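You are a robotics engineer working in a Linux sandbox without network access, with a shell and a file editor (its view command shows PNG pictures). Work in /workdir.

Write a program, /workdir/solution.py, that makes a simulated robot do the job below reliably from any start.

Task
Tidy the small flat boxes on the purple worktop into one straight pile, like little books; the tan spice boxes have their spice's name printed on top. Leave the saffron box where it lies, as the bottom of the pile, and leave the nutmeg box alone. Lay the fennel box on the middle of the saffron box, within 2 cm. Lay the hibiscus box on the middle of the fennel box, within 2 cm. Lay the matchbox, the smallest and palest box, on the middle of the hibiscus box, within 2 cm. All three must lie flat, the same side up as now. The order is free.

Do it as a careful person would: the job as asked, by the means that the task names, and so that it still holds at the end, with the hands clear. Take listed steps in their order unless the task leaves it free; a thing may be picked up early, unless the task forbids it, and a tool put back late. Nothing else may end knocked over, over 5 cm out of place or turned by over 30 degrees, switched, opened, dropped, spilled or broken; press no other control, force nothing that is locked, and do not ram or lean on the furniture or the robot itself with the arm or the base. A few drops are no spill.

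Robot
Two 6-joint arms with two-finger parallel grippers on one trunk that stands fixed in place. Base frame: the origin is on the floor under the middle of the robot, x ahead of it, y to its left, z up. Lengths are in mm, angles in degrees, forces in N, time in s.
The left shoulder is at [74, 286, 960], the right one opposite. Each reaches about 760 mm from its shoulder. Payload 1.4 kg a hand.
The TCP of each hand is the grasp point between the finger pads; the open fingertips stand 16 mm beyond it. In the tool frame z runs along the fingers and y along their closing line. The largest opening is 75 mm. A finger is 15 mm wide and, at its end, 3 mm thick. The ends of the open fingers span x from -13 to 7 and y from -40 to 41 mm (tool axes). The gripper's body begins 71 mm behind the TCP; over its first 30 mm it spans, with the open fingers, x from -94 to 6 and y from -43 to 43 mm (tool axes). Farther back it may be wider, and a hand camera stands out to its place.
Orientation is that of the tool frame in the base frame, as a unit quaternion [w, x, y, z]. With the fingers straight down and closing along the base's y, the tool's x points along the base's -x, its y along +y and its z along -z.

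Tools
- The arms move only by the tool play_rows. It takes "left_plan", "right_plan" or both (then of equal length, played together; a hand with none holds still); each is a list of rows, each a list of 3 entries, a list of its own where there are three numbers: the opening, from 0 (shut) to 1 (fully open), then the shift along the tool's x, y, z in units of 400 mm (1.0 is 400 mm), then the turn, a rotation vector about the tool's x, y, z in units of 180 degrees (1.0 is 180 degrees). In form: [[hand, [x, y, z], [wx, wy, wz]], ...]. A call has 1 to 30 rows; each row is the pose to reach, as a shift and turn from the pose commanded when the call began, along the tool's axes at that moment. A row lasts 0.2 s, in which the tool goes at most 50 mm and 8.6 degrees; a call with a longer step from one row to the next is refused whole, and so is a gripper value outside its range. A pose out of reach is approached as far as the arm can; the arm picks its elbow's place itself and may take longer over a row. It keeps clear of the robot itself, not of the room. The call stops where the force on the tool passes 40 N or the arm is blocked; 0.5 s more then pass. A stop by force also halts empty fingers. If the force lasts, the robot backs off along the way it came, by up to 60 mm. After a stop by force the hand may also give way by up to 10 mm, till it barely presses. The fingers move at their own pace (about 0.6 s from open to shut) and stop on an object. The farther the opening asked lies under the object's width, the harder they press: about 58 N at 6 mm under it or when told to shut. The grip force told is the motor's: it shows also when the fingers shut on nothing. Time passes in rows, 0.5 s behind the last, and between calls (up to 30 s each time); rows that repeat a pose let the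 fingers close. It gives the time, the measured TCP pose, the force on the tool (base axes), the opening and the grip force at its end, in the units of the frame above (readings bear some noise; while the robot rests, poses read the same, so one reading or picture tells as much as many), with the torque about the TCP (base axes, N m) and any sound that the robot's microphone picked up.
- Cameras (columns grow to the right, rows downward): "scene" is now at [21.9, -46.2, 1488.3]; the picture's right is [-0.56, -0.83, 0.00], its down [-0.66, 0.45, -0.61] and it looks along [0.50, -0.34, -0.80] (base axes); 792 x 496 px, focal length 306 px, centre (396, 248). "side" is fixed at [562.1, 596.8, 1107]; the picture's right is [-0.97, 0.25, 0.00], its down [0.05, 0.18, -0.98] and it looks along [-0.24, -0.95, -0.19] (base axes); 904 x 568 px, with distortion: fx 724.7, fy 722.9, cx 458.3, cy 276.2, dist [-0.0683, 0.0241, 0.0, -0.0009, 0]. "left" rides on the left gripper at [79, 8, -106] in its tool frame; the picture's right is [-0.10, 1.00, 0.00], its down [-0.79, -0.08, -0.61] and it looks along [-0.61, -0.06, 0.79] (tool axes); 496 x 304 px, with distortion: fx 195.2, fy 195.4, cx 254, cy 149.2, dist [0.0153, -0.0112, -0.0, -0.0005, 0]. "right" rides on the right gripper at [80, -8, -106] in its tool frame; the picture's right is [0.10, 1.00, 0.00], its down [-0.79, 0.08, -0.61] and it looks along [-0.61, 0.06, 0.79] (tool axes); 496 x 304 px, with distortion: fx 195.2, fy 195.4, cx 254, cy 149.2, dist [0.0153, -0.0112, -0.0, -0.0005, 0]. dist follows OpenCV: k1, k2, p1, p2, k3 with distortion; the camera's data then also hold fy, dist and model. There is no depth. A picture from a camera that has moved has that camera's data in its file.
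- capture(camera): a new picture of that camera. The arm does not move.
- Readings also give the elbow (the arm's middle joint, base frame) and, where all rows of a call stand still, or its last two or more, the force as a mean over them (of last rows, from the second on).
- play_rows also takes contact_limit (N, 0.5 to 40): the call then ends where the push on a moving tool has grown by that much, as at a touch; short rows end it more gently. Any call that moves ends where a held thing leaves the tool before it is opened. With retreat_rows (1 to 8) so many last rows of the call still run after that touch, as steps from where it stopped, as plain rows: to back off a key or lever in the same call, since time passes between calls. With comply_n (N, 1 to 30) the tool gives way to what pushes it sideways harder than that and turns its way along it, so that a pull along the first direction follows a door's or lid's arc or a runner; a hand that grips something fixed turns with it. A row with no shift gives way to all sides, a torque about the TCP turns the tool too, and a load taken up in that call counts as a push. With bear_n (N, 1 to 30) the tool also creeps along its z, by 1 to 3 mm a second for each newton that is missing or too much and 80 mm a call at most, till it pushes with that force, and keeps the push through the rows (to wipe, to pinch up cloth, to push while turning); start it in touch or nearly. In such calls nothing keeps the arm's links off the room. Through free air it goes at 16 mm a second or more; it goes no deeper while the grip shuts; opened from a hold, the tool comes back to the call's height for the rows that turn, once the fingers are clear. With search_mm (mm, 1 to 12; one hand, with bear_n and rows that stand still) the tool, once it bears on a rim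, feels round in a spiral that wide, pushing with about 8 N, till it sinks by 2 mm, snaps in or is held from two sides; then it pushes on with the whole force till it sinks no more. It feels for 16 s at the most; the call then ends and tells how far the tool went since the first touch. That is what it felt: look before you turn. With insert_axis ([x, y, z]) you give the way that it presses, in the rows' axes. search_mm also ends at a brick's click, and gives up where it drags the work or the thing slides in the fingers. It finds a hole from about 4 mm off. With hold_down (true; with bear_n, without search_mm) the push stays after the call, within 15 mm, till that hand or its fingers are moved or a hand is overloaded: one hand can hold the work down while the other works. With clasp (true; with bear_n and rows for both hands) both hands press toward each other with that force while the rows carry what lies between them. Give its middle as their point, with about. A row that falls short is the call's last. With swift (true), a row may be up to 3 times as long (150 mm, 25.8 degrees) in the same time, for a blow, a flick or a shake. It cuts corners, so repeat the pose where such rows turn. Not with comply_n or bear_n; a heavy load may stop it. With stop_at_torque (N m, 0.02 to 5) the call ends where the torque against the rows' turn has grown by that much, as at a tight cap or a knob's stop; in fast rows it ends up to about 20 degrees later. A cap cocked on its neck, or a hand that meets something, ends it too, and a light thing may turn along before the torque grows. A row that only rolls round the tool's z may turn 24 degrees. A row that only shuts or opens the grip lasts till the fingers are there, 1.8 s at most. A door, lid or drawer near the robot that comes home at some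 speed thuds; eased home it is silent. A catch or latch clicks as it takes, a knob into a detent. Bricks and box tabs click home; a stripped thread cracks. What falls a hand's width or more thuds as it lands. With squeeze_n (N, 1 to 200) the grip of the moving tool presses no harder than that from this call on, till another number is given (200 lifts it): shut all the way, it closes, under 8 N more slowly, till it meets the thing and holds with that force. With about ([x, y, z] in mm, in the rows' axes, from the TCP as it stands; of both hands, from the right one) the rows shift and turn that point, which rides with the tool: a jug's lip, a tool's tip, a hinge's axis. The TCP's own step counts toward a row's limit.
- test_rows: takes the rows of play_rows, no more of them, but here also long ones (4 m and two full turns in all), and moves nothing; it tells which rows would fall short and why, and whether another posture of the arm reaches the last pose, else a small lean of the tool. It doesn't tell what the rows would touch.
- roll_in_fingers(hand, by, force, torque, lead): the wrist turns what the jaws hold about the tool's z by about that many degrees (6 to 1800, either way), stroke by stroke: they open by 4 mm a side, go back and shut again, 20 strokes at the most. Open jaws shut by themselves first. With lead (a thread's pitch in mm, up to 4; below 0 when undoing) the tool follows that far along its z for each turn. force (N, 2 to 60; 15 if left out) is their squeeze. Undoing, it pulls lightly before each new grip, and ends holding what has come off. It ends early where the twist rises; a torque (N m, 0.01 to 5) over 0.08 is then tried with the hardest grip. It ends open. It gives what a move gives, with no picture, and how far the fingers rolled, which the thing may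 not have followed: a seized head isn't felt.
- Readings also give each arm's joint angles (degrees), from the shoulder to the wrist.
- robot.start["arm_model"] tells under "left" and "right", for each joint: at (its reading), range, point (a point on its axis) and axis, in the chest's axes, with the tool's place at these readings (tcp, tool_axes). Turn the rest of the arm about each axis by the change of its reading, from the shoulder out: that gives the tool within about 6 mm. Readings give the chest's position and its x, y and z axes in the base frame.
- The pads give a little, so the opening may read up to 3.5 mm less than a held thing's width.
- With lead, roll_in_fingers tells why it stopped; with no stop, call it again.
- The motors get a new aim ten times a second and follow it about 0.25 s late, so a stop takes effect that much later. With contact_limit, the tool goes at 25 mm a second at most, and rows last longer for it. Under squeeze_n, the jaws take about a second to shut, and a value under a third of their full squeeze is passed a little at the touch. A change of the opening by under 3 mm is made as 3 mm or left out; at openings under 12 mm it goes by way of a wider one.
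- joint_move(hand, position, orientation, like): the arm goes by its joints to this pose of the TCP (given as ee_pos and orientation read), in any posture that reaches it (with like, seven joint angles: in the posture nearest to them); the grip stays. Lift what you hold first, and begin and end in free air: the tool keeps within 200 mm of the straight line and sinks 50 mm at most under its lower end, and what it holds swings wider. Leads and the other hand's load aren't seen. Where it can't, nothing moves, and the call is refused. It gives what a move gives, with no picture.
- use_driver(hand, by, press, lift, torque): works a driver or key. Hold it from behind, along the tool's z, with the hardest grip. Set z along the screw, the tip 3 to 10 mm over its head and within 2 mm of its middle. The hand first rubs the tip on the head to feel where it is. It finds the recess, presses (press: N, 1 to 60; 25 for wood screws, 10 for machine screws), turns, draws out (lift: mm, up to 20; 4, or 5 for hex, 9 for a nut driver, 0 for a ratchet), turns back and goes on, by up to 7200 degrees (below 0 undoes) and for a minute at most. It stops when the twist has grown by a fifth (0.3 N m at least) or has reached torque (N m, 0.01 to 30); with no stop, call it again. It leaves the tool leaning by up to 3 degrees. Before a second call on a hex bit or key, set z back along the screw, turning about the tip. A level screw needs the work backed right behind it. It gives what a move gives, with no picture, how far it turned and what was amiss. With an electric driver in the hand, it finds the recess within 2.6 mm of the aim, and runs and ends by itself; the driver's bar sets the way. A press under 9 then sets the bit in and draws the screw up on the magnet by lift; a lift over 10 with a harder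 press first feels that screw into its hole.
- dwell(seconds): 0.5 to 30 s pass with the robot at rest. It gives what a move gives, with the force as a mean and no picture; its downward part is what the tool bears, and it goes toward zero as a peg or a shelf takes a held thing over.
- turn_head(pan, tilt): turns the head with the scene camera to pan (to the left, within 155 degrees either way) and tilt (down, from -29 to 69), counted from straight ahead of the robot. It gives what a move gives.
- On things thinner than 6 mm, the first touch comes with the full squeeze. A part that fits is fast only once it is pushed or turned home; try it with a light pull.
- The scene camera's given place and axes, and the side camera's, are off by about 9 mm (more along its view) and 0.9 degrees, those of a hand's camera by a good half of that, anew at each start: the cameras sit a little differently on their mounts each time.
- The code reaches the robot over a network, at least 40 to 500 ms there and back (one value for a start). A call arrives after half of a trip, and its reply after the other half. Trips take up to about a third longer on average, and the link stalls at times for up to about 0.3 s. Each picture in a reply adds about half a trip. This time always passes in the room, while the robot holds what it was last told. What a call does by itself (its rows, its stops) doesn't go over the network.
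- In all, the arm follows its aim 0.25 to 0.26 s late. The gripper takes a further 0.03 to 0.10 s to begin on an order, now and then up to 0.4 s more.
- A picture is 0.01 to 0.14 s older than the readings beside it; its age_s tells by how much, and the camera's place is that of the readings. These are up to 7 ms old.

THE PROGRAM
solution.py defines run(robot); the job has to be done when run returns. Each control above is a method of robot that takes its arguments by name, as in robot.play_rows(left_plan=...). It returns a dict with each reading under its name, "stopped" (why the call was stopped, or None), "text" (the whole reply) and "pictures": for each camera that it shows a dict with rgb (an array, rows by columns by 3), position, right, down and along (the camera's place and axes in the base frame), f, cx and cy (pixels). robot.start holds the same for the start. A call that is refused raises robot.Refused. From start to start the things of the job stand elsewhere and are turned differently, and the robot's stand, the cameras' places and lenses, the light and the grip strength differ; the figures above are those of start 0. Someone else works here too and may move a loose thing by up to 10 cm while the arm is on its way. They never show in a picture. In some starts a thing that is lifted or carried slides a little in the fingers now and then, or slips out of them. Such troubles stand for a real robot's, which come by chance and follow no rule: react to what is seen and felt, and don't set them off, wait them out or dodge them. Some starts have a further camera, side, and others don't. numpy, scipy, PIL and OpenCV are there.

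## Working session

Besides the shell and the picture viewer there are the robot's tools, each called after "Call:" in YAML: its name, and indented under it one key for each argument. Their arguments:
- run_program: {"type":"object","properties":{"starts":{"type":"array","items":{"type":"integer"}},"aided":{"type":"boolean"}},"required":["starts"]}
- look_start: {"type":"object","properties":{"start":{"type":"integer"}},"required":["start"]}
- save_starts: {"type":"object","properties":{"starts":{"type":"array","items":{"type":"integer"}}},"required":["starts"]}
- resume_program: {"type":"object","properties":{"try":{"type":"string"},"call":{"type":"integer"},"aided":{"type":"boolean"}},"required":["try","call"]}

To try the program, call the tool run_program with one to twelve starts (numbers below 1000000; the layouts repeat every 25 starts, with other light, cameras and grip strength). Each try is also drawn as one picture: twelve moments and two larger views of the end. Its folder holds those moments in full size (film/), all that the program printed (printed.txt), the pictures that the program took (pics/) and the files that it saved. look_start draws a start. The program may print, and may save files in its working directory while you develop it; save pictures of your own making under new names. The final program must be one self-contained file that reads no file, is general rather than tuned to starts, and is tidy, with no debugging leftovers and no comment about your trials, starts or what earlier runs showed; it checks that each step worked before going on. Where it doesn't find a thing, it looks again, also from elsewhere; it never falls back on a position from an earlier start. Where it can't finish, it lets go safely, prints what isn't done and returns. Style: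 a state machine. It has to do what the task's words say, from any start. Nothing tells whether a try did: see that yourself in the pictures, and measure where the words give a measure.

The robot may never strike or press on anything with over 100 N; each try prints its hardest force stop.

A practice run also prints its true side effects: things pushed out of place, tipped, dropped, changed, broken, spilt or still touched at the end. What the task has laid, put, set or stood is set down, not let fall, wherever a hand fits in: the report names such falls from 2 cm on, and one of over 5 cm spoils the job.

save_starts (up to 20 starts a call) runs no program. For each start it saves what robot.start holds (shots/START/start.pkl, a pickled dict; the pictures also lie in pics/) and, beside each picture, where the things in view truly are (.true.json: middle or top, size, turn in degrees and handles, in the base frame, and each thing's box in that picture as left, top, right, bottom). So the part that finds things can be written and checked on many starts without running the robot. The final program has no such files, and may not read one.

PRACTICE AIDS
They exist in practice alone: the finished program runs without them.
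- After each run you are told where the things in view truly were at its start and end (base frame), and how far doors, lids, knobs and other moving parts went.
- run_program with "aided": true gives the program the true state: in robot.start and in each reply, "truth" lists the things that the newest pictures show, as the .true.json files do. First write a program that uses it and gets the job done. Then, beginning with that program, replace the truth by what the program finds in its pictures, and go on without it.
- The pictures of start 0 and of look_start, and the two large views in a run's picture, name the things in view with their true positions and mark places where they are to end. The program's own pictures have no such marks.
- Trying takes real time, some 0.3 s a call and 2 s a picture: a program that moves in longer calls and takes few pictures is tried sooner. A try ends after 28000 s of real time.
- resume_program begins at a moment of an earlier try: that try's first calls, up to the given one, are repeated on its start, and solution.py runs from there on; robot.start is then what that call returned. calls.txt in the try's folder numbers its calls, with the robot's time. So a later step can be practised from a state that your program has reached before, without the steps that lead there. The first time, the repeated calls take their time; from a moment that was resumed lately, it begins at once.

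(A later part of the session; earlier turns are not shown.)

View /tmp/a.png

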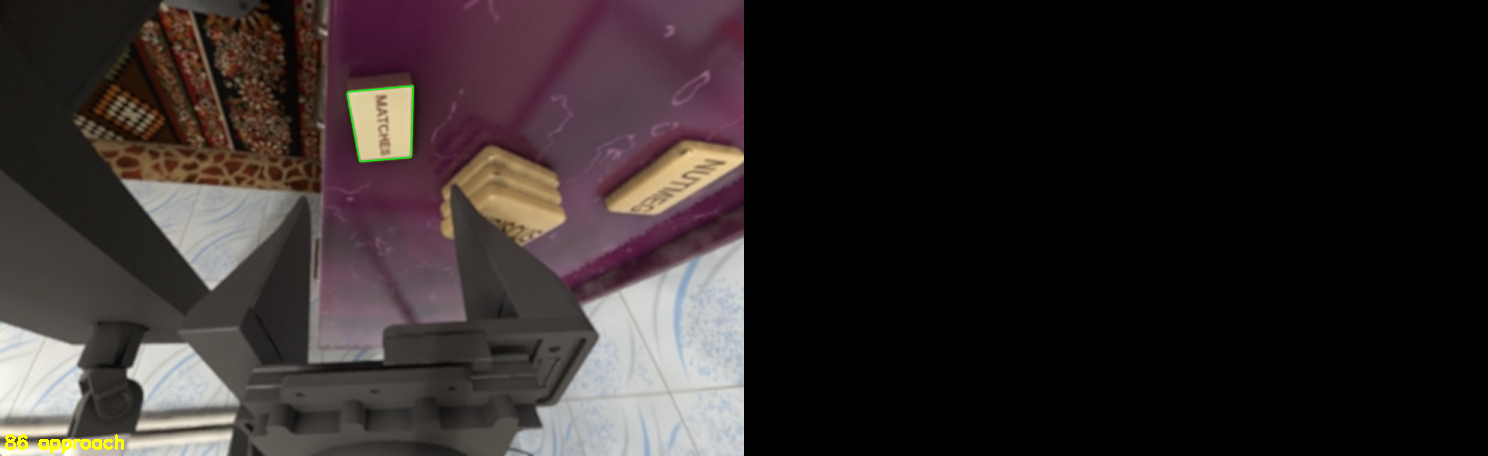

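```bash
cd /workdir/dev; ls; wc -l parts/*; cat build.sh; cat force.py; cat parts/a_head.py
```

```text
bench.py
bench_make.py
bench_ref.py
bench_run.py
bench_var.py
brief.sh
build.sh
cases.pkl
collect.py
dbg_tail.py
edit.py
exp_common.py
exp_grip.py
fing.py
fing2.py
fit0.py
force.py
head_ev.py
head_exp.py
head_exp0.pkl
head_exp1.pkl
head_make.py
heads.pkl
ik.py
ikonly.py
kin.py
parts
parts_v0
reach.py
sheet.npy
show.py
sol.py
sw.py
t_err.py
t_err2.py
t_find.py
t_hand.py
t_head.py
t_over.py
t_plan.py
t_survey.py
t_x.py
templ.py
templ2.py
util.py
variants.py
views.pkl
  182 parts/a_head.py
  346 parts/b_vision.py
  204 parts/c_arm.py
  148 parts/d_plan.py
  333 parts/e_job.py
   27 parts/lettering.txt
 1240 total
#!/bin/bash
cd /workdir/dev
python3 - "$@" <<'PY'
import glob,sys
s=''.join(open(f).read() for f in sorted(glob.glob('parts/[a-z]_*.py'))).replace('@LETTERING@',open('parts/lettering.txt').read())
open('sol.py','w').write(s)
if 'dbg' in sys.argv: open('../solution.py','w').write(s+open('dbg_tail.py').read())
if 'final' in sys.argv: open('../solution.py','w').write(s)
PY

# ---- forced paths
FORCED = set()
_lr = Job.lies_right
def lies_right(self, name):
    ok = _lr(self, name)
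    if ("lay", name) not in FORCED and name in RELAY:
        FORCED.add(("lay", name)); return False
    return ok
Job.lies_right = lies_right
_oi = Overview.__init__
def oinit(self, picture):
    _oi(self, picture)
    for n in list(HIDE):
        if ("found", n) not in FORCED: self.boxes.pop(n, None)
Overview.__init__ = oinit
_rel = Job.release
def release(self):
    FORCED.add(("found", self.plan.box.name))
    if self.plan.support: FORCED.add(("found", self.plan.support.name))
    return _rel(self)
Job.release = release
_sd = Job.set_down
def set_down(self):
    n = self.plan.box.name
    if n in BACK and ("back", n) not in FORCED:
        FORCED.add(("back", n)); raise Setback("forced")
    return _sd(self)
Job.set_down = set_down
"""Pile the fennel box, the hibiscus box and the matchbox on the saffron box.

The head camera finds the boxes and reads their names. The hand cameras, calibrated on their own
fingers, measure each box relative to the hand before it is gripped, in the grip, and before it is
set down. A box that no single grip can bring to the pile goes by way of a free spot on the worktop.
Lengths are in mm and angles in degrees.
"""
import base64
import itertools
from dataclasses import dataclass, replace
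from enum import Enum, auto

import cv2
import numpy as np
from scipy.spatial.transform import Rotation, Slerp

NAMES = ("saffron box", "fennel box", "hibiscus box", "matchbox", "nutmeg box")
PILE = NAMES[:4]                         # from the bottom up
SPICE_HALF, SPICE_ROUNDING = np.array([40.0, 30.0, 8.0]), 6.4
MATCHBOX_HALF = np.array([26.5, 18.0, 7.0])
LAYER = 2 * SPICE_HALF[2]
WORKTOP_Z = 825.0                        # a first guess: the hand cameras measure before any touch
UP = np.array([0.0, 0.0, 1.0])
CUBE = np.array(list(itertools.product((-1.0, 1.0), repeat=3)))

# The printed words in the order of NAMES, as one PNG: each 76 x 28 mm at 3 px/mm, centred on its box.
LETTERING = """
@LETTERING@
"""
WORD_SCALE = 3
WORDS = dict(zip(NAMES, np.split(cv2.imdecode(
    np.frombuffer(base64.b64decode(LETTERING), np.uint8), cv2.IMREAD_GRAYSCALE) / np.float32(255), 5)))

# The hand in tool axes. For a finger, y counts outward from its pad.
FINGER_OUTLINE = np.array([[6.5, 19.8, -40], [6.5, 7.6, -10.7], [6.5, 2.85, 16],
                           [6.5, 0, 16], [-6, 0, 16], [-32, 0, -20]])
FINGER_ROOT = np.array([[6.5, 32, -68], [-94, 32, -68], [-94, 0, -68], [6.5, 0, -68]])
FINGER_BACK = np.array([[-6, 3, 16], [-19, 5, -2], [6.5, 5, 2], [-32, 10, -20], [-45, 20, -45]])
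HOUSING = np.array([[-94, 45, -71], [-94, 15, -71], [-50, 45, -71], [6.5, 70, -68],
                    [98, 20, -103], [74, 20, -100], [45, 20, -100]])
FINGERTIP = np.array([0.0, 0.0, 16.0])
FINGERS_DOWN = np.diag([-1.0, 1.0, -1.0])
FULL_OPENING = 75.0
SIDES = {"left": 1, "right": -1}


class Setback(Exception):
    """A step did not work out."""


# ---------------------------------------------------------------------------------------- geometry

def turn(axis, degrees):
    """Rotation matrices about the axis "x", "y" or "z", for one angle or an array of them."""
    angle = np.radians(np.asarray(degrees, float))
    k = "xyz".index(axis)
    i, j = (k + 1) % 3, (k + 2) % 3
    matrix = np.zeros(angle.shape + (3, 3))
    matrix[..., k, k] = 1
    matrix[..., i, i] = matrix[..., j, j] = np.cos(angle)
    matrix[..., j, i], matrix[..., i, j] = np.sin(angle), -np.sin(angle)
    return matrix


def rotation(vector):
    return Rotation.from_rotvec(vector, degrees=True).as_matrix()


def rotation_vector(matrix):
    return Rotation.from_matrix(matrix).as_rotvec(degrees=True)


def upright(axes):
    """The true rotation nearest to axes that rounding has bent."""
    return Rotation.from_matrix(axes).as_matrix()


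def angle_between(axes, others):
    return np.degrees(np.arccos(np.clip((np.sum(axes * others, axis=(-1, -2)) - 1) / 2, -1, 1)))


def apply(matrices, vectors):
    return (matrices @ np.asarray(vectors, float)[..., None])[..., 0]


def bearing(vectors):
    return np.degrees(np.arctan2(vectors[..., 1], vectors[..., 0]))


def wrap(angle, period=360.0):
    return (angle + period / 2) % period - period / 2


def mirrored(points):
    """Points on the +y side of the hand, followed by their twins on the other side."""
    return np.vstack([points, points * [1, -1, 1]])


def grid(*values):
    """All combinations of the given values, as one flat array for each."""
    return [a.ravel() for a in np.meshgrid(*[np.asarray(v, float) for v in values], indexing="ij")]


@dataclass(eq=False)
class Pose:
    """A place with three axes, or an array of them; a @ b carries b from a's axes into a's frame."""
    position: np.ndarray
    axes: np.ndarray

    def __getitem__(self, index):
        return replace(self, position=self.position[index], axes=self.axes[index])

    def __matmul__(self, other):
        return replace(other, position=self.position + apply(self.axes, other.position),
                       axes=self.axes @ other.axes)

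    @property
    def inverse(self):
        back = np.swapaxes(self.axes, -1, -2)
        return Pose(-apply(back, self.position), back)

    @property
    def yaw(self):
        return bearing(self.axes[..., 0])

    def shifted(self, shift):
        position = self.position + shift
        return replace(self, position=position, axes=np.broadcast_to(self.axes, position.shape + (3,)))

    def raised(self, height):
        return self.shifted(np.multiply.outer(height, UP))

    def points(self, own):
        return own @ np.swapaxes(self.axes, -1, -2) + self.position[..., None, :]

    def apart(self, other):
        return np.linalg.norm((self.position - other.position)[..., :2], axis=-1)


@dataclass(eq=False)
class Box(Pose):
    """A box's middle and its axes: x along the word, z out of the printed face."""
    name: str
    score: float = 0.0                   # how well the picture showed its word
    rim: float = 0.0                     # and what share of its outline

    @property
    def half(self):
        return MATCHBOX_HALF if self.name == "matchbox" else SPICE_HALF

    @property
    def tilt(self):
        return np.degrees(np.arccos(np.clip(self.axes[2, 2], -1, 1)))

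    @property
    def reversed(self):
        return replace(self, axes=self.axes * [-1, -1, 1])

    @property
    def corners(self):
        return self.points(CUBE * self.half)

    @property
    def top(self):
        return self.corners[:, 2].max()

    @property
    def is_raised(self):
        return self.position[2] > WORKTOP_Z + LAYER

    def distance(self, points):
        """How far the points lie beside the box."""
        own = np.abs((points - self.position) @ turn("z", self.yaw))[..., :2]
        return np.linalg.norm(np.maximum(own - self.half[:2], 0), axis=-1)


def flat_box(name, place, level, yaw):
    """A box, or an array of them, lying on so many others."""
    box = Box(place * [1, 1, 0], turn("z", yaw), name)
    return box.raised(WORKTOP_Z + level * LAYER + box.half[2])
```

```bash
cd /workdir/dev; cat parts/b_vision.py
```

```text
# ------------------------------------------------------------------------------------------ vision

def camera_pose(picture):
    axes = np.column_stack([picture["right"], picture["down"], picture["along"]])
    return Pose(np.array(picture["position"], float), upright(axes))


def sample(image, pixels):
    pixels = np.asarray(pixels, np.float32)
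    values = cv2.remap(image, pixels.reshape(-1, pixels.shape[-2], 2), None, cv2.INTER_LINEAR,
                       borderMode=cv2.BORDER_REPLICATE)
    return values.reshape(pixels.shape[:-1])


def blurred(image, sigma):
    return cv2.GaussianBlur(image, (0, 0), sigma) if sigma else image


def morphed(image, operation, size):
    return cv2.morphologyEx(image, operation, np.ones((size, size)))


class View:
    """A picture with the pose of its camera, and a mask of what is known to stand in the way."""

    def __init__(self, picture, camera):
        self.camera = camera
        self.focal = np.array([picture["f"], picture.get("fy", picture["f"])])
        self.middle = np.array([picture["cx"], picture["cy"]])
        self.distortion = picture.get("dist", np.zeros(5))
        self.red, self.green, self.blue = cv2.split(picture["rgb"].astype(np.float32))
        self.tan = blurred(self.green - self.blue, 0.6)      # positive on a box, negative on purple
        self.pale = np.minimum(self.green, self.blue)        # highest on the matchbox
        self.clear = np.zeros_like(self.green)
        self.clear[2:-2, 2:-2] = 1

    def project(self, points):
        own = (points - self.camera.position) @ self.camera.axes
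        x, y = (own[..., i] / np.maximum(own[..., 2], 1.0) for i in (0, 1))
        k1, k2, p1, p2, k3 = self.distortion
        r2 = np.minimum(x * x + y * y, 3.0)
        radial = 1 + r2 * (k1 + r2 * (k2 + r2 * k3))
        return self.middle + self.focal * np.stack(
            [x * (radial + 2 * p1 * y) + p2 * (r2 + 2 * x * x),
             y * (radial + 2 * p2 * x) + p1 * (r2 + 2 * y * y)], axis=-1)

    def on_plane(self, pixels, height):
        """The points at that height which the pixels show, for a lens without distortion."""
        rays = np.insert((pixels - self.middle) / self.focal, 2, 1.0, axis=-1) @ self.camera.axes.T
        return self.camera.position + rays * (height - self.camera.position[2]) / rays[..., 2:]

    def silhouette(self, points):
        """A mask of the points' convex hull."""
        mask = np.zeros(self.green.shape, np.uint8)
        pixels = np.clip(self.project(points), -2000, 2000)
        cv2.fillConvexPoly(mask, cv2.convexHull(np.round(pixels * 8).astype(np.int32)), 1, shift=3)
        return mask

    def hide(self, points):
        self.clear[morphed(self.silhouette(points), cv2.MORPH_DILATE, 5) > 0] = 0

    def sees(self, pixels):
        return sample(self.clear, pixels) > 0.99


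def find_edges(image, pixels, normals, reach):
    """Along each normal, the place where the image falls most steeply, and by how much."""
    steps = np.arange(-reach - 1, reach + 1.01, 0.5)
    lines = pixels[:, None] + steps[:, None] * normals[:, None]
    across = normals[:, None, ::-1] * [1, -1]
    profile = sum(sample(image, lines + k * across) for k in (-0.7, 0, 0.7)) / 3
    fall = profile[:, :-4] - profile[:, 4:]
    best = fall[:, 1:-1].argmax(axis=1) + 1
    before, peak, after = (fall[np.arange(len(best)), best + k] for k in (-1, 0, 1))
    finer = np.clip(0.5 * (before - after) / np.minimum(before - 2 * peak + after, -1e-6), -1, 1)
    return pixels + (steps[best + 2] + 0.5 * finer)[:, None] * normals, peak


def pose_slopes(view, points, pivot):
    """How the points' pixels move as they turn about the pivot and shift: (points, 2, 6)."""
    moves = [np.cross(np.radians(e), points - pivot) for e in np.eye(3)] + list(np.eye(3))
    pixels = view.project(points)
    return np.stack([(view.project(points + 0.01 * move) - pixels) / 0.01 for move in moves], axis=-1)


def calibrate_mount(picture, nominal):
    """The hand camera's pose in tool axes, fitted to the open fingers, and what share of their outline fits."""
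    counts = (10, 10, 3, 4, 14)
    sides = np.diff(FINGER_OUTLINE, axis=0)
    points = np.vstack([start + np.outer((np.arange(n) + 0.5) / n, side)
                        for start, side, n in zip(FINGER_OUTLINE, sides, counts)])
    points = mirrored(points + [0, FULL_OPENING / 2, 0])
    tangents = np.repeat(sides / np.linalg.norm(sides, axis=1)[:, None], counts, axis=0)
    tangents = np.vstack([tangents, tangents * [-1, 1, -1]])
    view, prior, error = View(picture, nominal), np.diag([0.4] * 3 + [0.004] * 3), np.zeros(6)
    dark_grey = -blurred(np.minimum(np.abs(view.red - view.green) + np.maximum(view.green - 110, 0), 45), 0.5)
    for reach in (18, 14, 10, 7, 4, 3, 2.5, 2.5):
        pixels = view.project(points)
        normals = (view.project(points + tangents) - pixels)[:, ::-1] * [-1, 1]
        normals /= np.linalg.norm(normals, axis=1)[:, None]
        edges, strength = find_edges(dark_grey, pixels, normals, reach)
        for _ in range(3):
            miss = np.sum((view.project(points) - edges) * normals, axis=1)
            slopes = -np.einsum("nk,nkj->nj", normals, pose_slopes(view, points, view.camera.position))
            weights = (strength > 8) / (1 + (miss / (reach / 4)) ** 2)
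            error -= np.linalg.solve(slopes.T * weights @ slopes + prior,
                                     slopes.T @ (weights * miss) + prior @ error)
            view.camera = Pose(nominal.position + error[3:], rotation(error[:3]) @ nominal.axes)
    return view.camera, np.mean((np.abs(miss) < 1) & (strength > 8))


def rim_points(view, box, count=80):
    """Points round a spice box's silhouette or round the matchbox's top, in the box's own axes."""
    eye = box.inverse @ view.camera
    if box.name == "matchbox":
        points = CUBE[1::2] * box.half
    else:
        balls = CUBE * (box.half - SPICE_ROUNDING)
        first = np.cross(balls - eye.position, [0.3, 0.9, 0.1])
        second = np.cross(balls - eye.position, first)
        first, second = (v / np.linalg.norm(v, axis=1)[:, None] for v in (first, second))
        points = np.vstack([balls + SPICE_ROUNDING * (np.cos(a) * first + np.sin(a) * second)
                            for a in np.radians(np.arange(0, 360, 15))])
    own = eye.inverse.points(points)
    flat = own[:, :2] / np.maximum(own[:, 2:], 1.0)
    hull = cv2.convexHull((flat * 200).astype(np.float32), returnPoints=False).ravel()
    hull = np.append(hull, hull[0])
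    way = np.append(0, np.cumsum(np.linalg.norm(np.diff(flat[hull], axis=0), axis=1)))
    stops = np.linspace(0, way[-1], count, endpoint=False)
    return np.column_stack([np.interp(stops, way, points[hull, k]) for k in range(3)])


def word_ink(name, x, y, blur):
    """The ink of a box's word at places on its top, blurred by (along, across) mm."""
    word = cv2.GaussianBlur(np.pad(WORDS[name], 40), (0, 0), sigmaX=blur[0] * WORD_SCALE,
                            sigmaY=blur[1] * WORD_SCALE)
    middle = (np.array(word.shape[::-1]) - 1) / 2
    return sample(word, middle + WORD_SCALE * np.stack([x, -y], axis=-1))


def label_points(box, pitch):
    """A grid over the word and the blank margin round it, in the box's own axes."""
    length, width = (23.5, 10) if box.name == "matchbox" else (33, 17)
    x, y = grid(np.linspace(-length, length, int(2 * length / pitch)),
                np.linspace(-width, width, int(2 * width / pitch)))
    return np.column_stack([x, y, np.full_like(x, box.half[2])])


def fit_box(view, box, tilt_doubt, height_doubt, blurs=(2.0, 1.2, 0.6, 0.0), rim_weight=1.0):
    """Refine a box's pose on its word and its rim; the doubts say how far it may tip and rise."""
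    normal, anchor = box.axes[:, 2], box.position
    prior = np.zeros((6, 6))
    prior[:3, :3] = (np.eye(3) - np.outer(normal, normal)) / tilt_doubt ** 2
    prior[3:, 3:] = np.outer(normal, normal) / height_doubt ** 2
    face = view.pale if box.name == "matchbox" else view.tan + 0.15 * view.green
    for blur in blurs:
        ends = view.project(box.points(np.eye(3) * [1, 1, 0] + UP * box.half[2]))
        scale = np.linalg.norm(ends[:2] - ends[2], axis=1) + 1e-3          # px per mm, along and across
        label = label_points(box, np.clip(0.8 / scale.max(), 1.0, 2.0))
        ink = word_ink(box.name, label[:, 0], label[:, 1], np.clip(np.hypot(0.7, blur) / scale, 0.2, 8))
        u, v = (label[:, :2] / 30).T
        shading = np.column_stack([ink, ink * u, ink * v, u ** 0, u, v, u * u, u * v, u ** 3])
        image = blurred(view.green, blur)
        gradients = [cv2.Sobel(image, -1, *order, ksize=3) / 8 for order in ((1, 0), (0, 1))]

        rim = rim_points(view, box)
        pixels = view.project(box.points(rim))
        normals = (np.roll(pixels, -1, axis=0) - np.roll(pixels, 1, axis=0))[:, ::-1] * [1, -1]
        normals /= np.linalg.norm(normals, axis=1)[:, None] + 1e-9
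        normals *= np.sign(np.sum(normals * (pixels - pixels.mean(axis=0))))
        edges, strength = find_edges(face, pixels, normals, 1.5 + 1.5 * blur)
        in_sight = view.sees(edges) & view.sees(edges + 2 * normals)
        found = in_sight & (strength > 12)

        trust = np.ones(len(label))
        for _ in range(3):
            points = box.points(label)
            pixels = view.project(points)
            seen = view.sees(pixels)
            if seen.mean() < 0.3:
                return replace(box, score=0.0, rim=0.0)
            light = sample(image, pixels)
            weights = trust * seen
            solver = np.linalg.pinv(shading.T * weights @ shading) @ (shading.T * weights)
            levels = solver @ light
            contrast = max(-levels[0], 30.0)
            miss = (light - shading @ levels) / contrast
            trust = 1 / (1 + (miss / 0.25) ** 2)
            slopes = np.einsum("kn,nkj->nj", [sample(g, pixels) for g in gradients],
                               pose_slopes(view, points, box.position)) / contrast
            slopes -= shading @ (solver @ slopes)
            weights = trust * seen * 3000 * min(scale.prod(), 1.0) / len(label)
            hessian, pull = slopes.T * weights @ slopes, slopes.T @ (weights * miss)

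            points = box.points(rim)
            miss = np.sum((view.project(points) - edges) * normals, axis=1)
            slopes = np.einsum("nk,nkj->nj", normals, pose_slopes(view, points, box.position))
            weights = rim_weight * found / (1 + (miss / (0.4 + 0.5 * blur)) ** 2)
            hessian, pull = hessian + slopes.T * weights @ slopes, pull + slopes.T @ (weights * miss)

            strayed = np.append(np.degrees(np.cross(normal, box.axes[:, 2])), box.position - anchor)
            step = -np.linalg.solve(hessian + prior + 0.01 * np.eye(6), pull + prior @ strayed)
            step /= max(1.0, np.abs(step).max() / 5)
            box = replace(box, position=box.position + step[3:], axes=rotation(step[:3]) @ box.axes)
    plain = shading[seen, 3:]
    light, ink = (v[seen] - plain @ np.linalg.lstsq(plain, v[seen], rcond=None)[0] for v in (light, ink))
    return replace(box, score=-light @ ink / (np.linalg.norm(light) * np.linalg.norm(ink) + 1e-9),
                   rim=np.sum(found & (np.abs(miss) < 1)) / max(in_sight.sum(), len(rim) / 2))


def search_boxes(view, names, near, radius, turns=range(0, 180, 5)):
    """Rough poses for the named boxes in the plane of near's top: the best few for either way round."""
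    pitch = 2.0

    def window(length, width):
        return np.meshgrid(*(np.arange(-(v // pitch), v // pitch + 1) * pitch for v in (length, width)))

    def match(image, pattern):
        scores = cv2.matchTemplate(image.astype(np.float32), pattern.astype(np.float32), cv2.TM_CCOEFF_NORMED)
        return np.pad(scores, [(n // 2, n // 2) for n in pattern.shape], constant_values=-1)

    x, y = window(radius + 62, radius + 62)
    pixels = view.project(near.points(np.dstack([x, y, np.full_like(x, near.half[2])])))
    seen, light = view.sees(pixels), sample(view.green, pixels)
    speckle = np.random.default_rng(0).normal(0, 0.02, x.shape)       # keeps blank areas from matching
    tan = np.clip(sample(view.tan, pixels) / 20, 0, 1)
    pale = morphed(sample(view.pale, pixels), cv2.MORPH_CLOSE, 3) / 255
    ink = (1 - light / (morphed(light, cv2.MORPH_CLOSE, 5) + 1)) * morphed(tan, cv2.MORPH_CLOSE, 5)
    ink = blurred(ink * seen, 0.5) + speckle
    faces = {False: np.where(seen, tan, 0.5) + speckle, True: np.where(seen, pale, 0.4) + speckle}

    shapes, words = {}, {}
    for name in names:
        small, half = name == "matchbox", replace(near, name=name).half
        u, v = window(half[0] + 8, half[1] + 8)
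        shapes[small] = blurred(((np.abs(u) < half[0]) & (np.abs(v) < half[1])) * 1.0, 1.0)
        words[name] = word_ink(name, *window(half[0] - 5, 14 if small else 18), (1.5, 1.5))
    peaks, outside = [], np.hypot(x, y) > radius
    for spin in turn("z", turns):
        source = (np.dstack([x, y]) @ spin[:2, :2].T - x[0, 0]) / pitch
        shape_scores = {small: match(sample(faces[small], source), shapes[small]) for small in shapes}
        turned_ink = sample(ink, source)
        for name, flip in itertools.product(names, (1, -1)):
            scores = shape_scores[name == "matchbox"] + match(turned_ink, words[name][::flip, ::flip])
            scores[outside] = -1
            for k in zip(*np.nonzero((scores == morphed(scores, cv2.MORPH_DILATE, 21)) & (scores > 0.3))):
                box = Box(spin @ [x[k], y[k], near.half[2]], spin * [flip, flip, 1], name, scores[k])
                peaks.append((box, flip))
    best = {}
    for box, flip in sorted(peaks, key=lambda peak: -peak[0].score):
        rivals = best.setdefault((box.name, flip), [])
        if len(rivals) < 1 + radius // 40 and all(box.apart(rival) > 25 for rival in rivals):
            rivals.append(box)
    return [near @ box.raised(-box.half[2]) for rivals in best.values() for box in rivals]


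def find_box(view, near, radius, turns=range(-20, 21, 5)):
    """The box as a hand camera shows it within radius of where it is expected, or None.

    Where glare hides the word, the outline will do, but only close to the expected place.
    """
    def merit(box):
        moved = near.inverse @ box
        return box.score + box.rim - 0.25 * np.linalg.norm(moved.position) / radius - 0.01 * moved.tilt

    def best_fit(guesses):
        return max((fit_box(view, guess, tilt_doubt=6, height_doubt=15) for guess in guesses), key=merit)

    planes = [near.shifted(height * near.axes[:, 2]) for height in (0, -10, 10)]
    box = best_fit([near] + [rough for plane in planes
                             for rough in search_boxes(view, [near.name], plane, radius, turns)])
    for _ in range(3):                   # the fit may have caught one letter off, or wrong way round
        if box.score + box.rim > 1.8:
            break
        shifts = np.vstack([np.outer((-10, -5, 5, 10), box.axes[:, 0]),
                            np.outer((-0.06, 0.06), box.position - view.camera.position)])
        other = best_fit([box.shifted(shift) for shift in shifts] + [box.reversed])
        if merit(other) < merit(box) + 0.02:
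            break
        box = other
    outlined = box.rim > 0.85 or box.score + box.rim > 1.3
    return box if box.score > 0.85 or outlined and np.linalg.norm(box.position - near.position) < 40 else None


class Overview(View):
    """The head camera's picture: the worktop's outline and the boxes whose words can be read."""

    def __init__(self, picture):
        super().__init__(picture, camera_pose(picture))
        purple = (self.red - self.green > 14) & (self.tan < -10) & (self.red > self.blue - 10)
        count, labels, stats, _ = cv2.connectedComponentsWithStats(
            morphed(purple.astype(np.uint8), cv2.MORPH_OPEN, 3))
        if count < 2:
            raise Setback("the worktop is not in view")
        pixels = np.argwhere(labels == 1 + stats[1:, cv2.CC_STAT_AREA].argmax())[:, ::-1]
        hull = cv2.convexHull(pixels.astype(np.int32))[:, 0]
        self.worktop = self.on_plane(hull, WORKTOP_Z)
        patches = self.silhouette(self.worktop) * (self.tan > 8) * (self.green > 50)
        self.patches = morphed(morphed(patches, cv2.MORPH_CLOSE, 3), cv2.MORPH_OPEN, 3)
        self.boxes = {}
        for box in sorted(self.candidates(), key=lambda box: -box.score - box.rim / 4):
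            if all(box.name != other.name and box.apart(other) > 35 for other in self.boxes.values()):
                self.boxes[box.name] = box

    def candidates(self):
        count, labels, stats, _ = cv2.connectedComponentsWithStats(self.patches)
        for label in range(1, count):
            if 80 < stats[label, cv2.CC_STAT_AREA] < 8000:
                points = self.on_plane(np.argwhere(labels == label)[:, ::-1], WORKTOP_Z + LAYER)
                near = flat_box(PILE[0], points.mean(axis=0), 0, 0)
                radius = np.linalg.norm(points - near.position, axis=1).max() - 25
                for rough in search_boxes(self, NAMES, near, np.clip(radius, 12, 120)):
                    for level in {0, NAMES.index(rough.name) % len(PILE)}:
                        box = fit_box(self, self.at_level(rough, level), tilt_doubt=0.05, height_doubt=0.05,
                                      blurs=(0.8, 0.4, 0.0), rim_weight=0.05)
                        if box.score + box.rim / 4 > 0.8 and (box.name != "matchbox" or box.rim > 0.85):
                            yield replace(self.at_level(box, 0), score=box.score, rim=box.rim)

    def at_level(self, box, level):
        """Where a box that was seen lies, if so many others are under it."""
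        pixel = self.project(box.position + UP * box.half[2])
        top = self.on_plane(pixel, WORKTOP_Z + level * LAYER + 2 * box.half[2])
        return flat_box(box.name, top, level, box.yaw)

    def fit_under(self, top, hidden, others):
        """Shift the boxes under a pile's top to fill the patch round it; also tells what misfit remains."""
        def cover(boxes):
            return np.max([self.silhouette(box.points(rim_points(self, box))) for box in boxes], axis=0)

        hidden = [box.shifted((top.position - hidden[0].position) * [1, 1, 0]) for box in hidden]
        known = np.max([self.silhouette(box.corners) for box in [top] + others], axis=0)
        evidence = (2 * self.patches.astype(np.float32) - 1) * (1 - known)
        shifts = np.column_stack(grid(*[np.arange(-14, 14.1, 0.5)] * 2))
        votes = sample(evidence, np.argwhere(cover(hidden))[:, ::-1] + shifts[:, None]).sum(axis=1)
        middle, best = hidden[0].position, (votes - np.linalg.norm(shifts, axis=1)).argmax()
        shift = self.on_plane(self.project(middle) + shifts[best], middle[2]) - middle
        hidden = [box.shifted(shift) for box in hidden]

        model = cover([top] + hidden)
        labels = cv2.connectedComponents(self.patches | model)[1]
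        patch = self.patches * (labels == labels[model > 0].max())
        strays = [(cv2.distanceTransform(1 - (mask | known), cv2.DIST_L2, 5) * within).max()
                  for mask, within in ((model, patch), (patch, model))]
        return hidden, max(strays) * (middle - self.camera.position) @ self.camera.axes[:, 2] / self.focal[0]
```

```bash
cd /workdir/dev; cat parts/c_arm.py parts/d_plan.py
```

```text
# ---------------------------------------------------------------------------------------- the arms

ARM_BASE = np.array([60.0, 300.0, 960.0])            # the left arm's first axis, at shoulder height
SHOULDER, UPPER_ARM, FOREARM, FOREARM_BEND, WRIST_LINK = 20.0, 264.0, 252.2, 13.8, 74.0
WRIST = np.array([-44.0, 0.0, -166.3])               # in tool axes
LEAST_MARGIN = 4.0
FAST, STEADY, SLOW = 40.0, 25.0, 8.0                 # mm per row


def hand_points(opening):
    """The points of the hand that could touch something, in tool axes."""
    finger = np.vstack([FINGER_OUTLINE[:3], FINGER_BACK]) + [0, opening / 2, 0]
    return mirrored(np.vstack([finger, HOUSING]))


class Arm:
    """One arm with its camera.

    aim is the pose commanded, reading the pose that the motors tell, and hand the true pose among
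    the boxes: the reading with the correction that the hand camera last measured.
    """

    def __init__(self, robot, side):
        self.robot, self.side = robot, side
        self.base = ARM_BASE * [1, SIDES[side], 1]
        self.rest = Pose(np.array([250.0, 440.0 * SIDES[side], 1000.0]),
                         turn("z", 30 * SIDES[side]) @ FINGERS_DOWN)
        self.read(robot.start)
        self.aim, self.opening = self.reading, FULL_OPENING
        self.correction = Pose(np.zeros(3), np.eye(3))
        picture = self.capture()
        self.nominal_mount = self.reading.inverse @ camera_pose(picture)
        self.mount, self.mount_fit = calibrate_mount(picture, self.nominal_mount)
        self.held = None                 # the box between the fingers, in tool axes
        self.shunned = []                # the poses of the hand in which a step has failed

    def read(self, reply):
        w, x, y, z = reply[self.side + "_orientation"]
        self.reading = Pose(np.array(reply[self.side + "_ee_pos"], float),
                            Rotation.from_quat([x, y, z, w]).as_matrix())
        self.width = reply[self.side + "_grip_width"]

    @property
    def hand(self):
        return Pose(self.reading.position + self.correction.position, self.correction.axes @ self.reading.axes)

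    def correct(self, hand):
        self.correction = Pose(hand.position - self.reading.position, upright(hand.axes @ self.reading.axes.T))

    def capture(self):
        return self.robot.capture(camera=self.side)["pictures"][self.side]

    def look(self, calibrate=False):
        """A new view in tool axes, with the hand masked; a load is measured anew and masked too."""
        picture = self.capture()
        self.reading = camera_pose(picture) @ self.nominal_mount.inverse
        if calibrate:
            mount, fit = calibrate_mount(picture, self.nominal_mount)
            if fit >= self.mount_fit:
                self.mount, self.mount_fit = mount, fit
        view, spread = View(picture, self.mount), [0, self.width / 2, 0]
        if self.held:
            self.held = find_box(view, self.held, 25) or self.held
            view.hide(self.held.corners)
        for finger in np.split(mirrored(np.vstack([FINGER_OUTLINE, FINGER_ROOT]) + spread), 2):
            view.hide(finger)
        view.hide(mirrored(FINGER_ROOT + spread))
        return view

    # Reach.

    def command_for(self, poses):
        """What to command for these true poses, if the arm trails its aim as it does now."""
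        return Pose(poses.position + self.aim.position - self.hand.position,
                    self.aim.axes @ self.hand.axes.T @ poses.axes)

    def margins(self, commands):
        """How far inside the arm's reach and the wrist's roll the commands lie; a degree counts 2 mm."""
        wrist = commands.position + commands.axes @ WRIST - self.base
        axes = turn("z", -bearing(wrist)) @ commands.axes
        pitch = np.arctan2(axes[..., 0, 2], -axes[..., 2, 2])
        out = np.hypot(wrist[..., 0], wrist[..., 1]) - SHOULDER - WRIST_LINK * np.sin(pitch)
        up = wrist[..., 2] + WRIST_LINK * np.cos(pitch)
        span = np.hypot(out, up)
        forearm = np.arctan2(up, out) - np.arccos(
            np.clip((FOREARM ** 2 + span ** 2 - UPPER_ARM ** 2) / (2 * FOREARM * span), -1, 1))
        bend = 90 - FOREARM_BEND + np.degrees(forearm - pitch)
        roll = np.arccos(np.clip(-axes[..., 0, 0] * np.cos(pitch) - axes[..., 2, 0] * np.sin(pitch), -1, 1))
        return np.minimum(UPPER_ARM + FOREARM - span, 2 * (89 - np.abs(bend))), 2 * (118 - np.degrees(roll))

    def eased(self, commands):
        """An array of commands, each drawn in and tipped outward as far as the arm's reach needs."""
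        ease = np.arange(0, 30, 0.25)[:, None]
        outward = turn("z", bearing(commands.position + commands.axes @ WRIST - self.base))
        options = Pose(commands.position - 3 * ease[..., None] * outward[..., 0],
                       outward @ turn("y", -ease) @ np.swapaxes(outward, -1, -2) @ commands.axes)
        reach = np.minimum(self.margins(options)[0], LEAST_MARGIN)
        return options[reach.argmax(axis=0), np.arange(reach.shape[1])]

    # Moves.

    def play(self, poses, **options):
        steps = self.aim.inverse @ poses
        rows = [[float(self.opening / FULL_OPENING), (shift / 400).tolist(), (spin / 180).tolist()]
                for shift, spin in zip(steps.position, rotation_vector(steps.axes))]
        reply = self.robot.play_rows(**{self.side + "_plan": rows}, **options)
        self.read(reply)
        self.aim = self.reading if reply["stopped"] else poses[-1]
        if reply["stopped"]:
            raise Setback(f"the {self.side} arm was stopped: {reply['stopped']}")

    def set_opening(self, opening, **options):
        self.opening = min(opening, FULL_OPENING)
        self.play(self.aim[None], **options)

    def follow(self, commands, pace):
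        """Go through an array of commands, starting and stopping gently."""
        positions = np.vstack([self.aim.position, commands.position])
        axes = np.concatenate([self.aim.axes[None], commands.axes])
        way = np.append(0, np.cumsum(1e-3 + np.maximum(np.linalg.norm(np.diff(positions, axis=0), axis=1) / pace,
                                                       angle_between(axes[1:], axes[:-1]) / 8)))
        turns, calls = Slerp(way, Rotation.from_matrix(axes)), int(np.ceil(way[-1] / 19))
        count = int(np.ceil(np.pi / 2 * way[-1] / calls))
        for call in range(calls):
            stops = (call + (1 - np.cos(np.pi * np.arange(1, count + 1) / count)) / 2) / calls * way[-1]
            self.play(Pose(np.column_stack([np.interp(stops, way, p) for p in positions.T]),
                           turns(np.minimum(stops, way[-1])).as_matrix()))

    def move_to(self, pose, pace=SLOW):
        self.follow(self.eased(self.command_for(pose)[None]), pace)
        if np.linalg.norm(self.reading.position - self.aim.position) > 22:
            self.slacken()
            raise Setback(f"the {self.side} hand is held up on its way")

    def slacken(self):
        """Stop pressing: aim at where the hand is."""
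        self.follow(self.reading.raised([1.0]), SLOW)

    def rise(self, height):
        """Go straight up; a second move makes up for what the joints' friction has swallowed."""
        goal = self.hand.raised(height)
        self.follow(self.eased(self.command_for(self.hand.raised(np.linspace(0, height, 8)))), 2 * SLOW)
        if self.hand.position[2] < goal.position[2] - 5:
            self.move_to(goal)

    def touch(self, goal):
        """Sink in short steps till the hand stalls, then stop pressing; tells if that was near the goal.

        The joints' friction alone can hold the hand about a centimetre over its aim.
        """
        while self.hand.position[2] > goal.position[2] - 20:
            before, step = self.reading.position[2], goal.position - self.hand.position
            step = np.clip(step * [0.7, 0.7, 1], [-3, -3, -10], [3, 3, -4])
            self.follow(self.eased(self.aim.shifted(step[None])), SLOW)
            lag = self.reading.position[2] - self.aim.position[2]
            arrived = self.hand.position[2] < goal.position[2] + 8
            if self.reading.position[2] > before - 1.5 and lag > (11 if arrived else 22):
                self.slacken()
                return arrived
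        return False

    def lower_load(self):
        """Let the load down right where it is, onto whatever is there."""
        if self.held and self.width > 10:
            self.touch(self.hand.raised(WORKTOP_Z - (self.hand @ self.held).corners[:, 2].min()))

    def withdraw(self):
        """Let go and lift the hand clear; fingers that are shut on nothing open only up there."""
        self.held = None
        if self.width > 10 and self.opening == 0:
            self.set_opening(self.width + 12)
        self.rise(np.clip(WORKTOP_Z + 110 - self.hand.position[2], 5, 80))
        self.set_opening(FULL_OPENING)

    def polar(self, pose):
        offset = pose.position - self.base
        heading, roll, pitch = Rotation.from_matrix(pose.axes @ FINGERS_DOWN).as_euler("ZXY", degrees=True)
        return np.array([np.hypot(*offset[:2]), bearing(offset), offset[2],
                         wrap(heading - bearing(offset)), roll, pitch])

    def travel(self, goal, boxes):
        """Swing to the goal round the arm's base and over the boxes; a load is kept low."""
        radius, azimuth, height, heading, roll, pitch = np.linspace(self.polar(self.hand), self.polar(goal), 41).T
        path = Pose(self.base + turn("z", azimuth)[..., 0] * radius[:, None],
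                    turn("z", azimuth + heading) @ turn("x", roll) @ turn("y", pitch) @ FINGERS_DOWN)
        commands = self.command_for(path.raised(height))
        end, own = self.eased(commands[-1:]), hand_points(self.width)
        if self.held:
            own = np.vstack([own, self.held.corners])
        for _ in range(2):
            points = self.eased(commands).points(own) + self.hand.position - self.aim.position
            floor = WORKTOP_Z + (LAYER + 20 if self.held else 4 * LAYER + 20)
            for box in boxes:
                floor = np.maximum(floor, box.top + 22 - 0.25 * np.maximum(box.distance(points) - 60, 0))
            commands = commands.raised(np.maximum(floor - points[..., 2], 0).max(axis=1))
        commands = self.eased(commands)
        self.follow(Pose(np.vstack([commands.position, end.position]), np.concatenate([commands.axes, end.axes])),
                    STEADY if self.held else FAST)

    def park(self):
        if np.linalg.norm(self.reading.position - self.rest.position) > 60:
            self.travel(self.rest, [])


# ---------------------------------------------------------------------------------------- planning

BEYOND = 100.0                           # the cost of a pose that the arm cannot take
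PLAY = 15.0                              # how much wider than a box the fingers open


@dataclass(eq=False)
class Plan:
    """One box's move with one grip: onto the support, or without one onto a free spot."""
    arm: Arm
    box: Box
    width: float
    pick: Pose
    goal: Box
    support: Box
    cost: float


def possible_grips(box, quarter):
    """Hand poses in the box's axes that pinch its long sides or, turned by a quarter, its ends.

    On a pile the fingertips stay higher, so as not to catch the box below.
    """
    lean, offset = grid(range(-30, 41, 5), np.linspace(-0.6, 0.6, 9))
    length, width = 2 * (box.half[1::-1] if quarter else box.half[:2])
    over_ground = (5.5 if box.is_raised else 3.5) + 6.3 * np.abs(np.sin(np.radians(lean)))
    tips = np.column_stack([offset * length / 2, np.zeros_like(lean), over_ground - box.half[2]])
    axes = turn("y", -lean) @ FINGERS_DOWN
    grips = Pose(np.zeros(3), turn("z", 90 * quarter)) @ Pose(tips - axes @ FINGERTIP, axes)
    return grips, width, (lean / 22) ** 2 + (lean > 35) + (offset / 0.4) ** 2 + 0.5 * quarter


def beside(box, others):
    """Those of the other boxes that do not lie wholly lower than this one."""
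    return [other for other in others if other.top > box.position[2] - 2]


def pose_costs(arm, poses, width, obstacles):
    """What speaks against hand poses: little reach to spare, little room, a failure in a like pose."""
    commands = arm.command_for(poses)
    margin = np.min([*arm.margins(commands), *arm.margins(commands.raised(18.0))], axis=0)
    costs = (np.clip(30 - margin, 0, 30) / 10) ** 2
    costs += (margin < LEAST_MARGIN) * (BEYOND + 5 * (LEAST_MARGIN - margin))
    for failed in arm.shunned:
        costs += 4 * ((angle_between(poses.axes, failed.axes) < 18) & (poses.apart(failed) < 100))
    near = margin > -20
    points = poses[near].points(hand_points(width + PLAY))
    room = np.full(len(points), 16.0)
    for box in obstacles:
        over = np.maximum(points[..., 2] - box.top, 0)
        room = np.minimum(room, np.hypot(box.distance(points), over).min(axis=-1))
    costs[near] += ((16 - room) / 4) ** 2 + BEYOND * (room < 1)
    return costs


def cheapest(poses, costs):
    """For each grip, the cheapest of its variants."""
    index = costs.argmin(axis=0), np.arange(costs.shape[1])
    return poses[index], costs[index]


def pick_poses(arm, box, grips, width, obstacles):
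    """The hand may come a little askew: the closing fingers set the box straight."""
    flip, twist, roll = (v[:, None] for v in grid((0, 180), range(-15, 16, 3), range(-4, 5, 2)))
    axes = turn("z", twist) @ turn("x", roll) @ grips.axes
    askew = Pose(grips.position + (grips.axes - axes) @ FINGERTIP, axes)
    poses = box @ Pose(np.zeros(3), turn("z", flip)) @ askew.raised(0.6 * np.abs(roll))
    effort = angle_between(poses.axes, arm.hand.axes) / 90 + poses.apart(arm.hand) / 300
    awkward = (twist / 6) ** 2 + (roll / 1.5) ** 2
    return cheapest(poses, pose_costs(arm, poses, width, beside(box, obstacles)) + awkward + effort)


def place_poses(arm, goal, grips, width, obstacles):
    """A box is laid in line with its goal, or as nearly so as the arm's reach allows."""
    skews = [0, 90] + [sign * angle for angle in (2, 4, 6, 9, 12, 16, 24, 40, 60) for sign in (1, -1)]
    flip, skew, roll = (v[:, None] for v in grid((0, 180), skews, range(-6, 7, 2)))
    askew = Pose(np.zeros(3), turn("z", flip + skew) @ turn("x", roll)).raised(0.45 * np.abs(roll))
    poses = goal @ askew @ grips
    untidy = np.minimum((skew / 2.5) ** 2, 25 + np.abs(skew) / 3) + (roll / 2.5) ** 2
    effort = angle_between(poses.axes, arm.hand.axes) / 180
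    return cheapest(poses, pose_costs(arm, poses, width, beside(goal, obstacles)) + untidy + effort)


def free_spots(name, worktop, obstacles):
    """Places for the box, in several turns, well inside the worktop and away from other boxes."""
    x, y, yaw = grid(range(310, 600, 30), range(-420, 421, 60), range(0, 180, 30))
    places = np.column_stack([x, y, np.zeros_like(x)])
    outline = worktop[:, :2].astype(np.float32)
    free = np.array([cv2.pointPolygonTest(outline, place, True) > 70 for place in zip(x, y)])
    for box in obstacles:
        free &= box.distance(places) > 85
    return flat_box(name, places[free], 0, yaw[free])


def box_on(name, support):
    box = replace(support, name=name)
    return box.shifted(support.axes[:, 2] * (support.half[2] + box.half[2]))


def plan_move(arms, box, support, boxes, worktop, detour_cost):
    """The best way to bring the box onto the support; without a support, just out of the way."""
    obstacles = [other for other in boxes if other is not box]
    spots = free_spots(box.name, worktop, obstacles)
    either_way = spots[:, None] @ Pose(np.zeros((2, 3)), turn("z", (0, 180)))
    direct, detours, onward = [], [], np.full(len(spots.position), np.inf if support else 0.0)
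    for arm, quarter in itertools.product(arms, (0, 1) if box.name == "matchbox" else (0,)):
        grips, width, grip_costs = possible_grips(box, quarter)
        picks, pick_costs = pick_poses(arm, box, grips, width, obstacles)
        spot_costs = grip_costs + pose_costs(arm, either_way[:, :, None] @ grips, width, obstacles).min(axis=1)
        detours.append((arm, width, picks, pick_costs + spot_costs))
        if support:
            goal = box_on(box.name, support)
            place_costs = place_poses(arm, goal, grips, width, obstacles)[1]
            onward = np.minimum(onward, (spot_costs + place_costs).min(axis=1))
            costs = pick_costs + grip_costs + place_costs
            direct.append(Plan(arm, box, width, picks[costs.argmin()], goal, support, costs.min()))
    plans = direct
    for arm, width, picks, costs in detours:
        costs = costs + (onward + detour_cost + spots.apart(box) / 200)[:, None]
        if costs.size:
            spot, grip = np.unravel_index(costs.argmin(), costs.shape)
            plans.append(Plan(arm, box, width, picks[grip], spots[spot], None, costs.min()))
    if not plans:
        raise Setback("the worktop has no free spot")
    return min(plans, key=lambda plan: plan.cost)


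def lookout(arm, view, place, support, boxes, tried):
    """A new pose near the place, over bare worktop, from which the camera sees the support past the load.

    The arm should be stretched about as far as at the place, since the readings' error changes with that.
    """
    direction, distance, height = grid(range(0, 360, 20), range(0, 141, 20), (22, 40))
    poses = place.shifted(turn("z", direction)[..., 0] * distance[:, None]).raised(height)
    face = np.column_stack(grid(np.linspace(-50, 50, 11), np.linspace(-40, 40, 9), [support.half[2]]))
    seen = view.sees(view.project(poses.inverse.points(support.points(face)))).mean(axis=1)
    eye = (poses @ view.camera).position - support.position
    size = np.log(np.maximum(eye[:, 2], 1) / np.linalg.norm(eye, axis=1) ** 3)
    room = np.min([box.distance((poses @ arm.held).position) for box in boxes], axis=0)
    margins = arm.margins(arm.command_for(poses))
    bend, bend_at_place = (np.sqrt(np.clip(arm.margins(arm.command_for(p))[0], 0, 50)) for p in (poses, place))
    merit = (6 * seen + 0.7 * size - distance / 150 - height / 60 + np.minimum(room, 45) / 60
             + np.minimum(np.min(margins, axis=0) - LEAST_MARGIN, 0) / 8 - 0.5 * np.abs(bend - bend_at_place))
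    for pose in tried:
        merit -= np.maximum(90 - poses.apart(pose), 0) / 30
    return poses[merit.argmax()]
```

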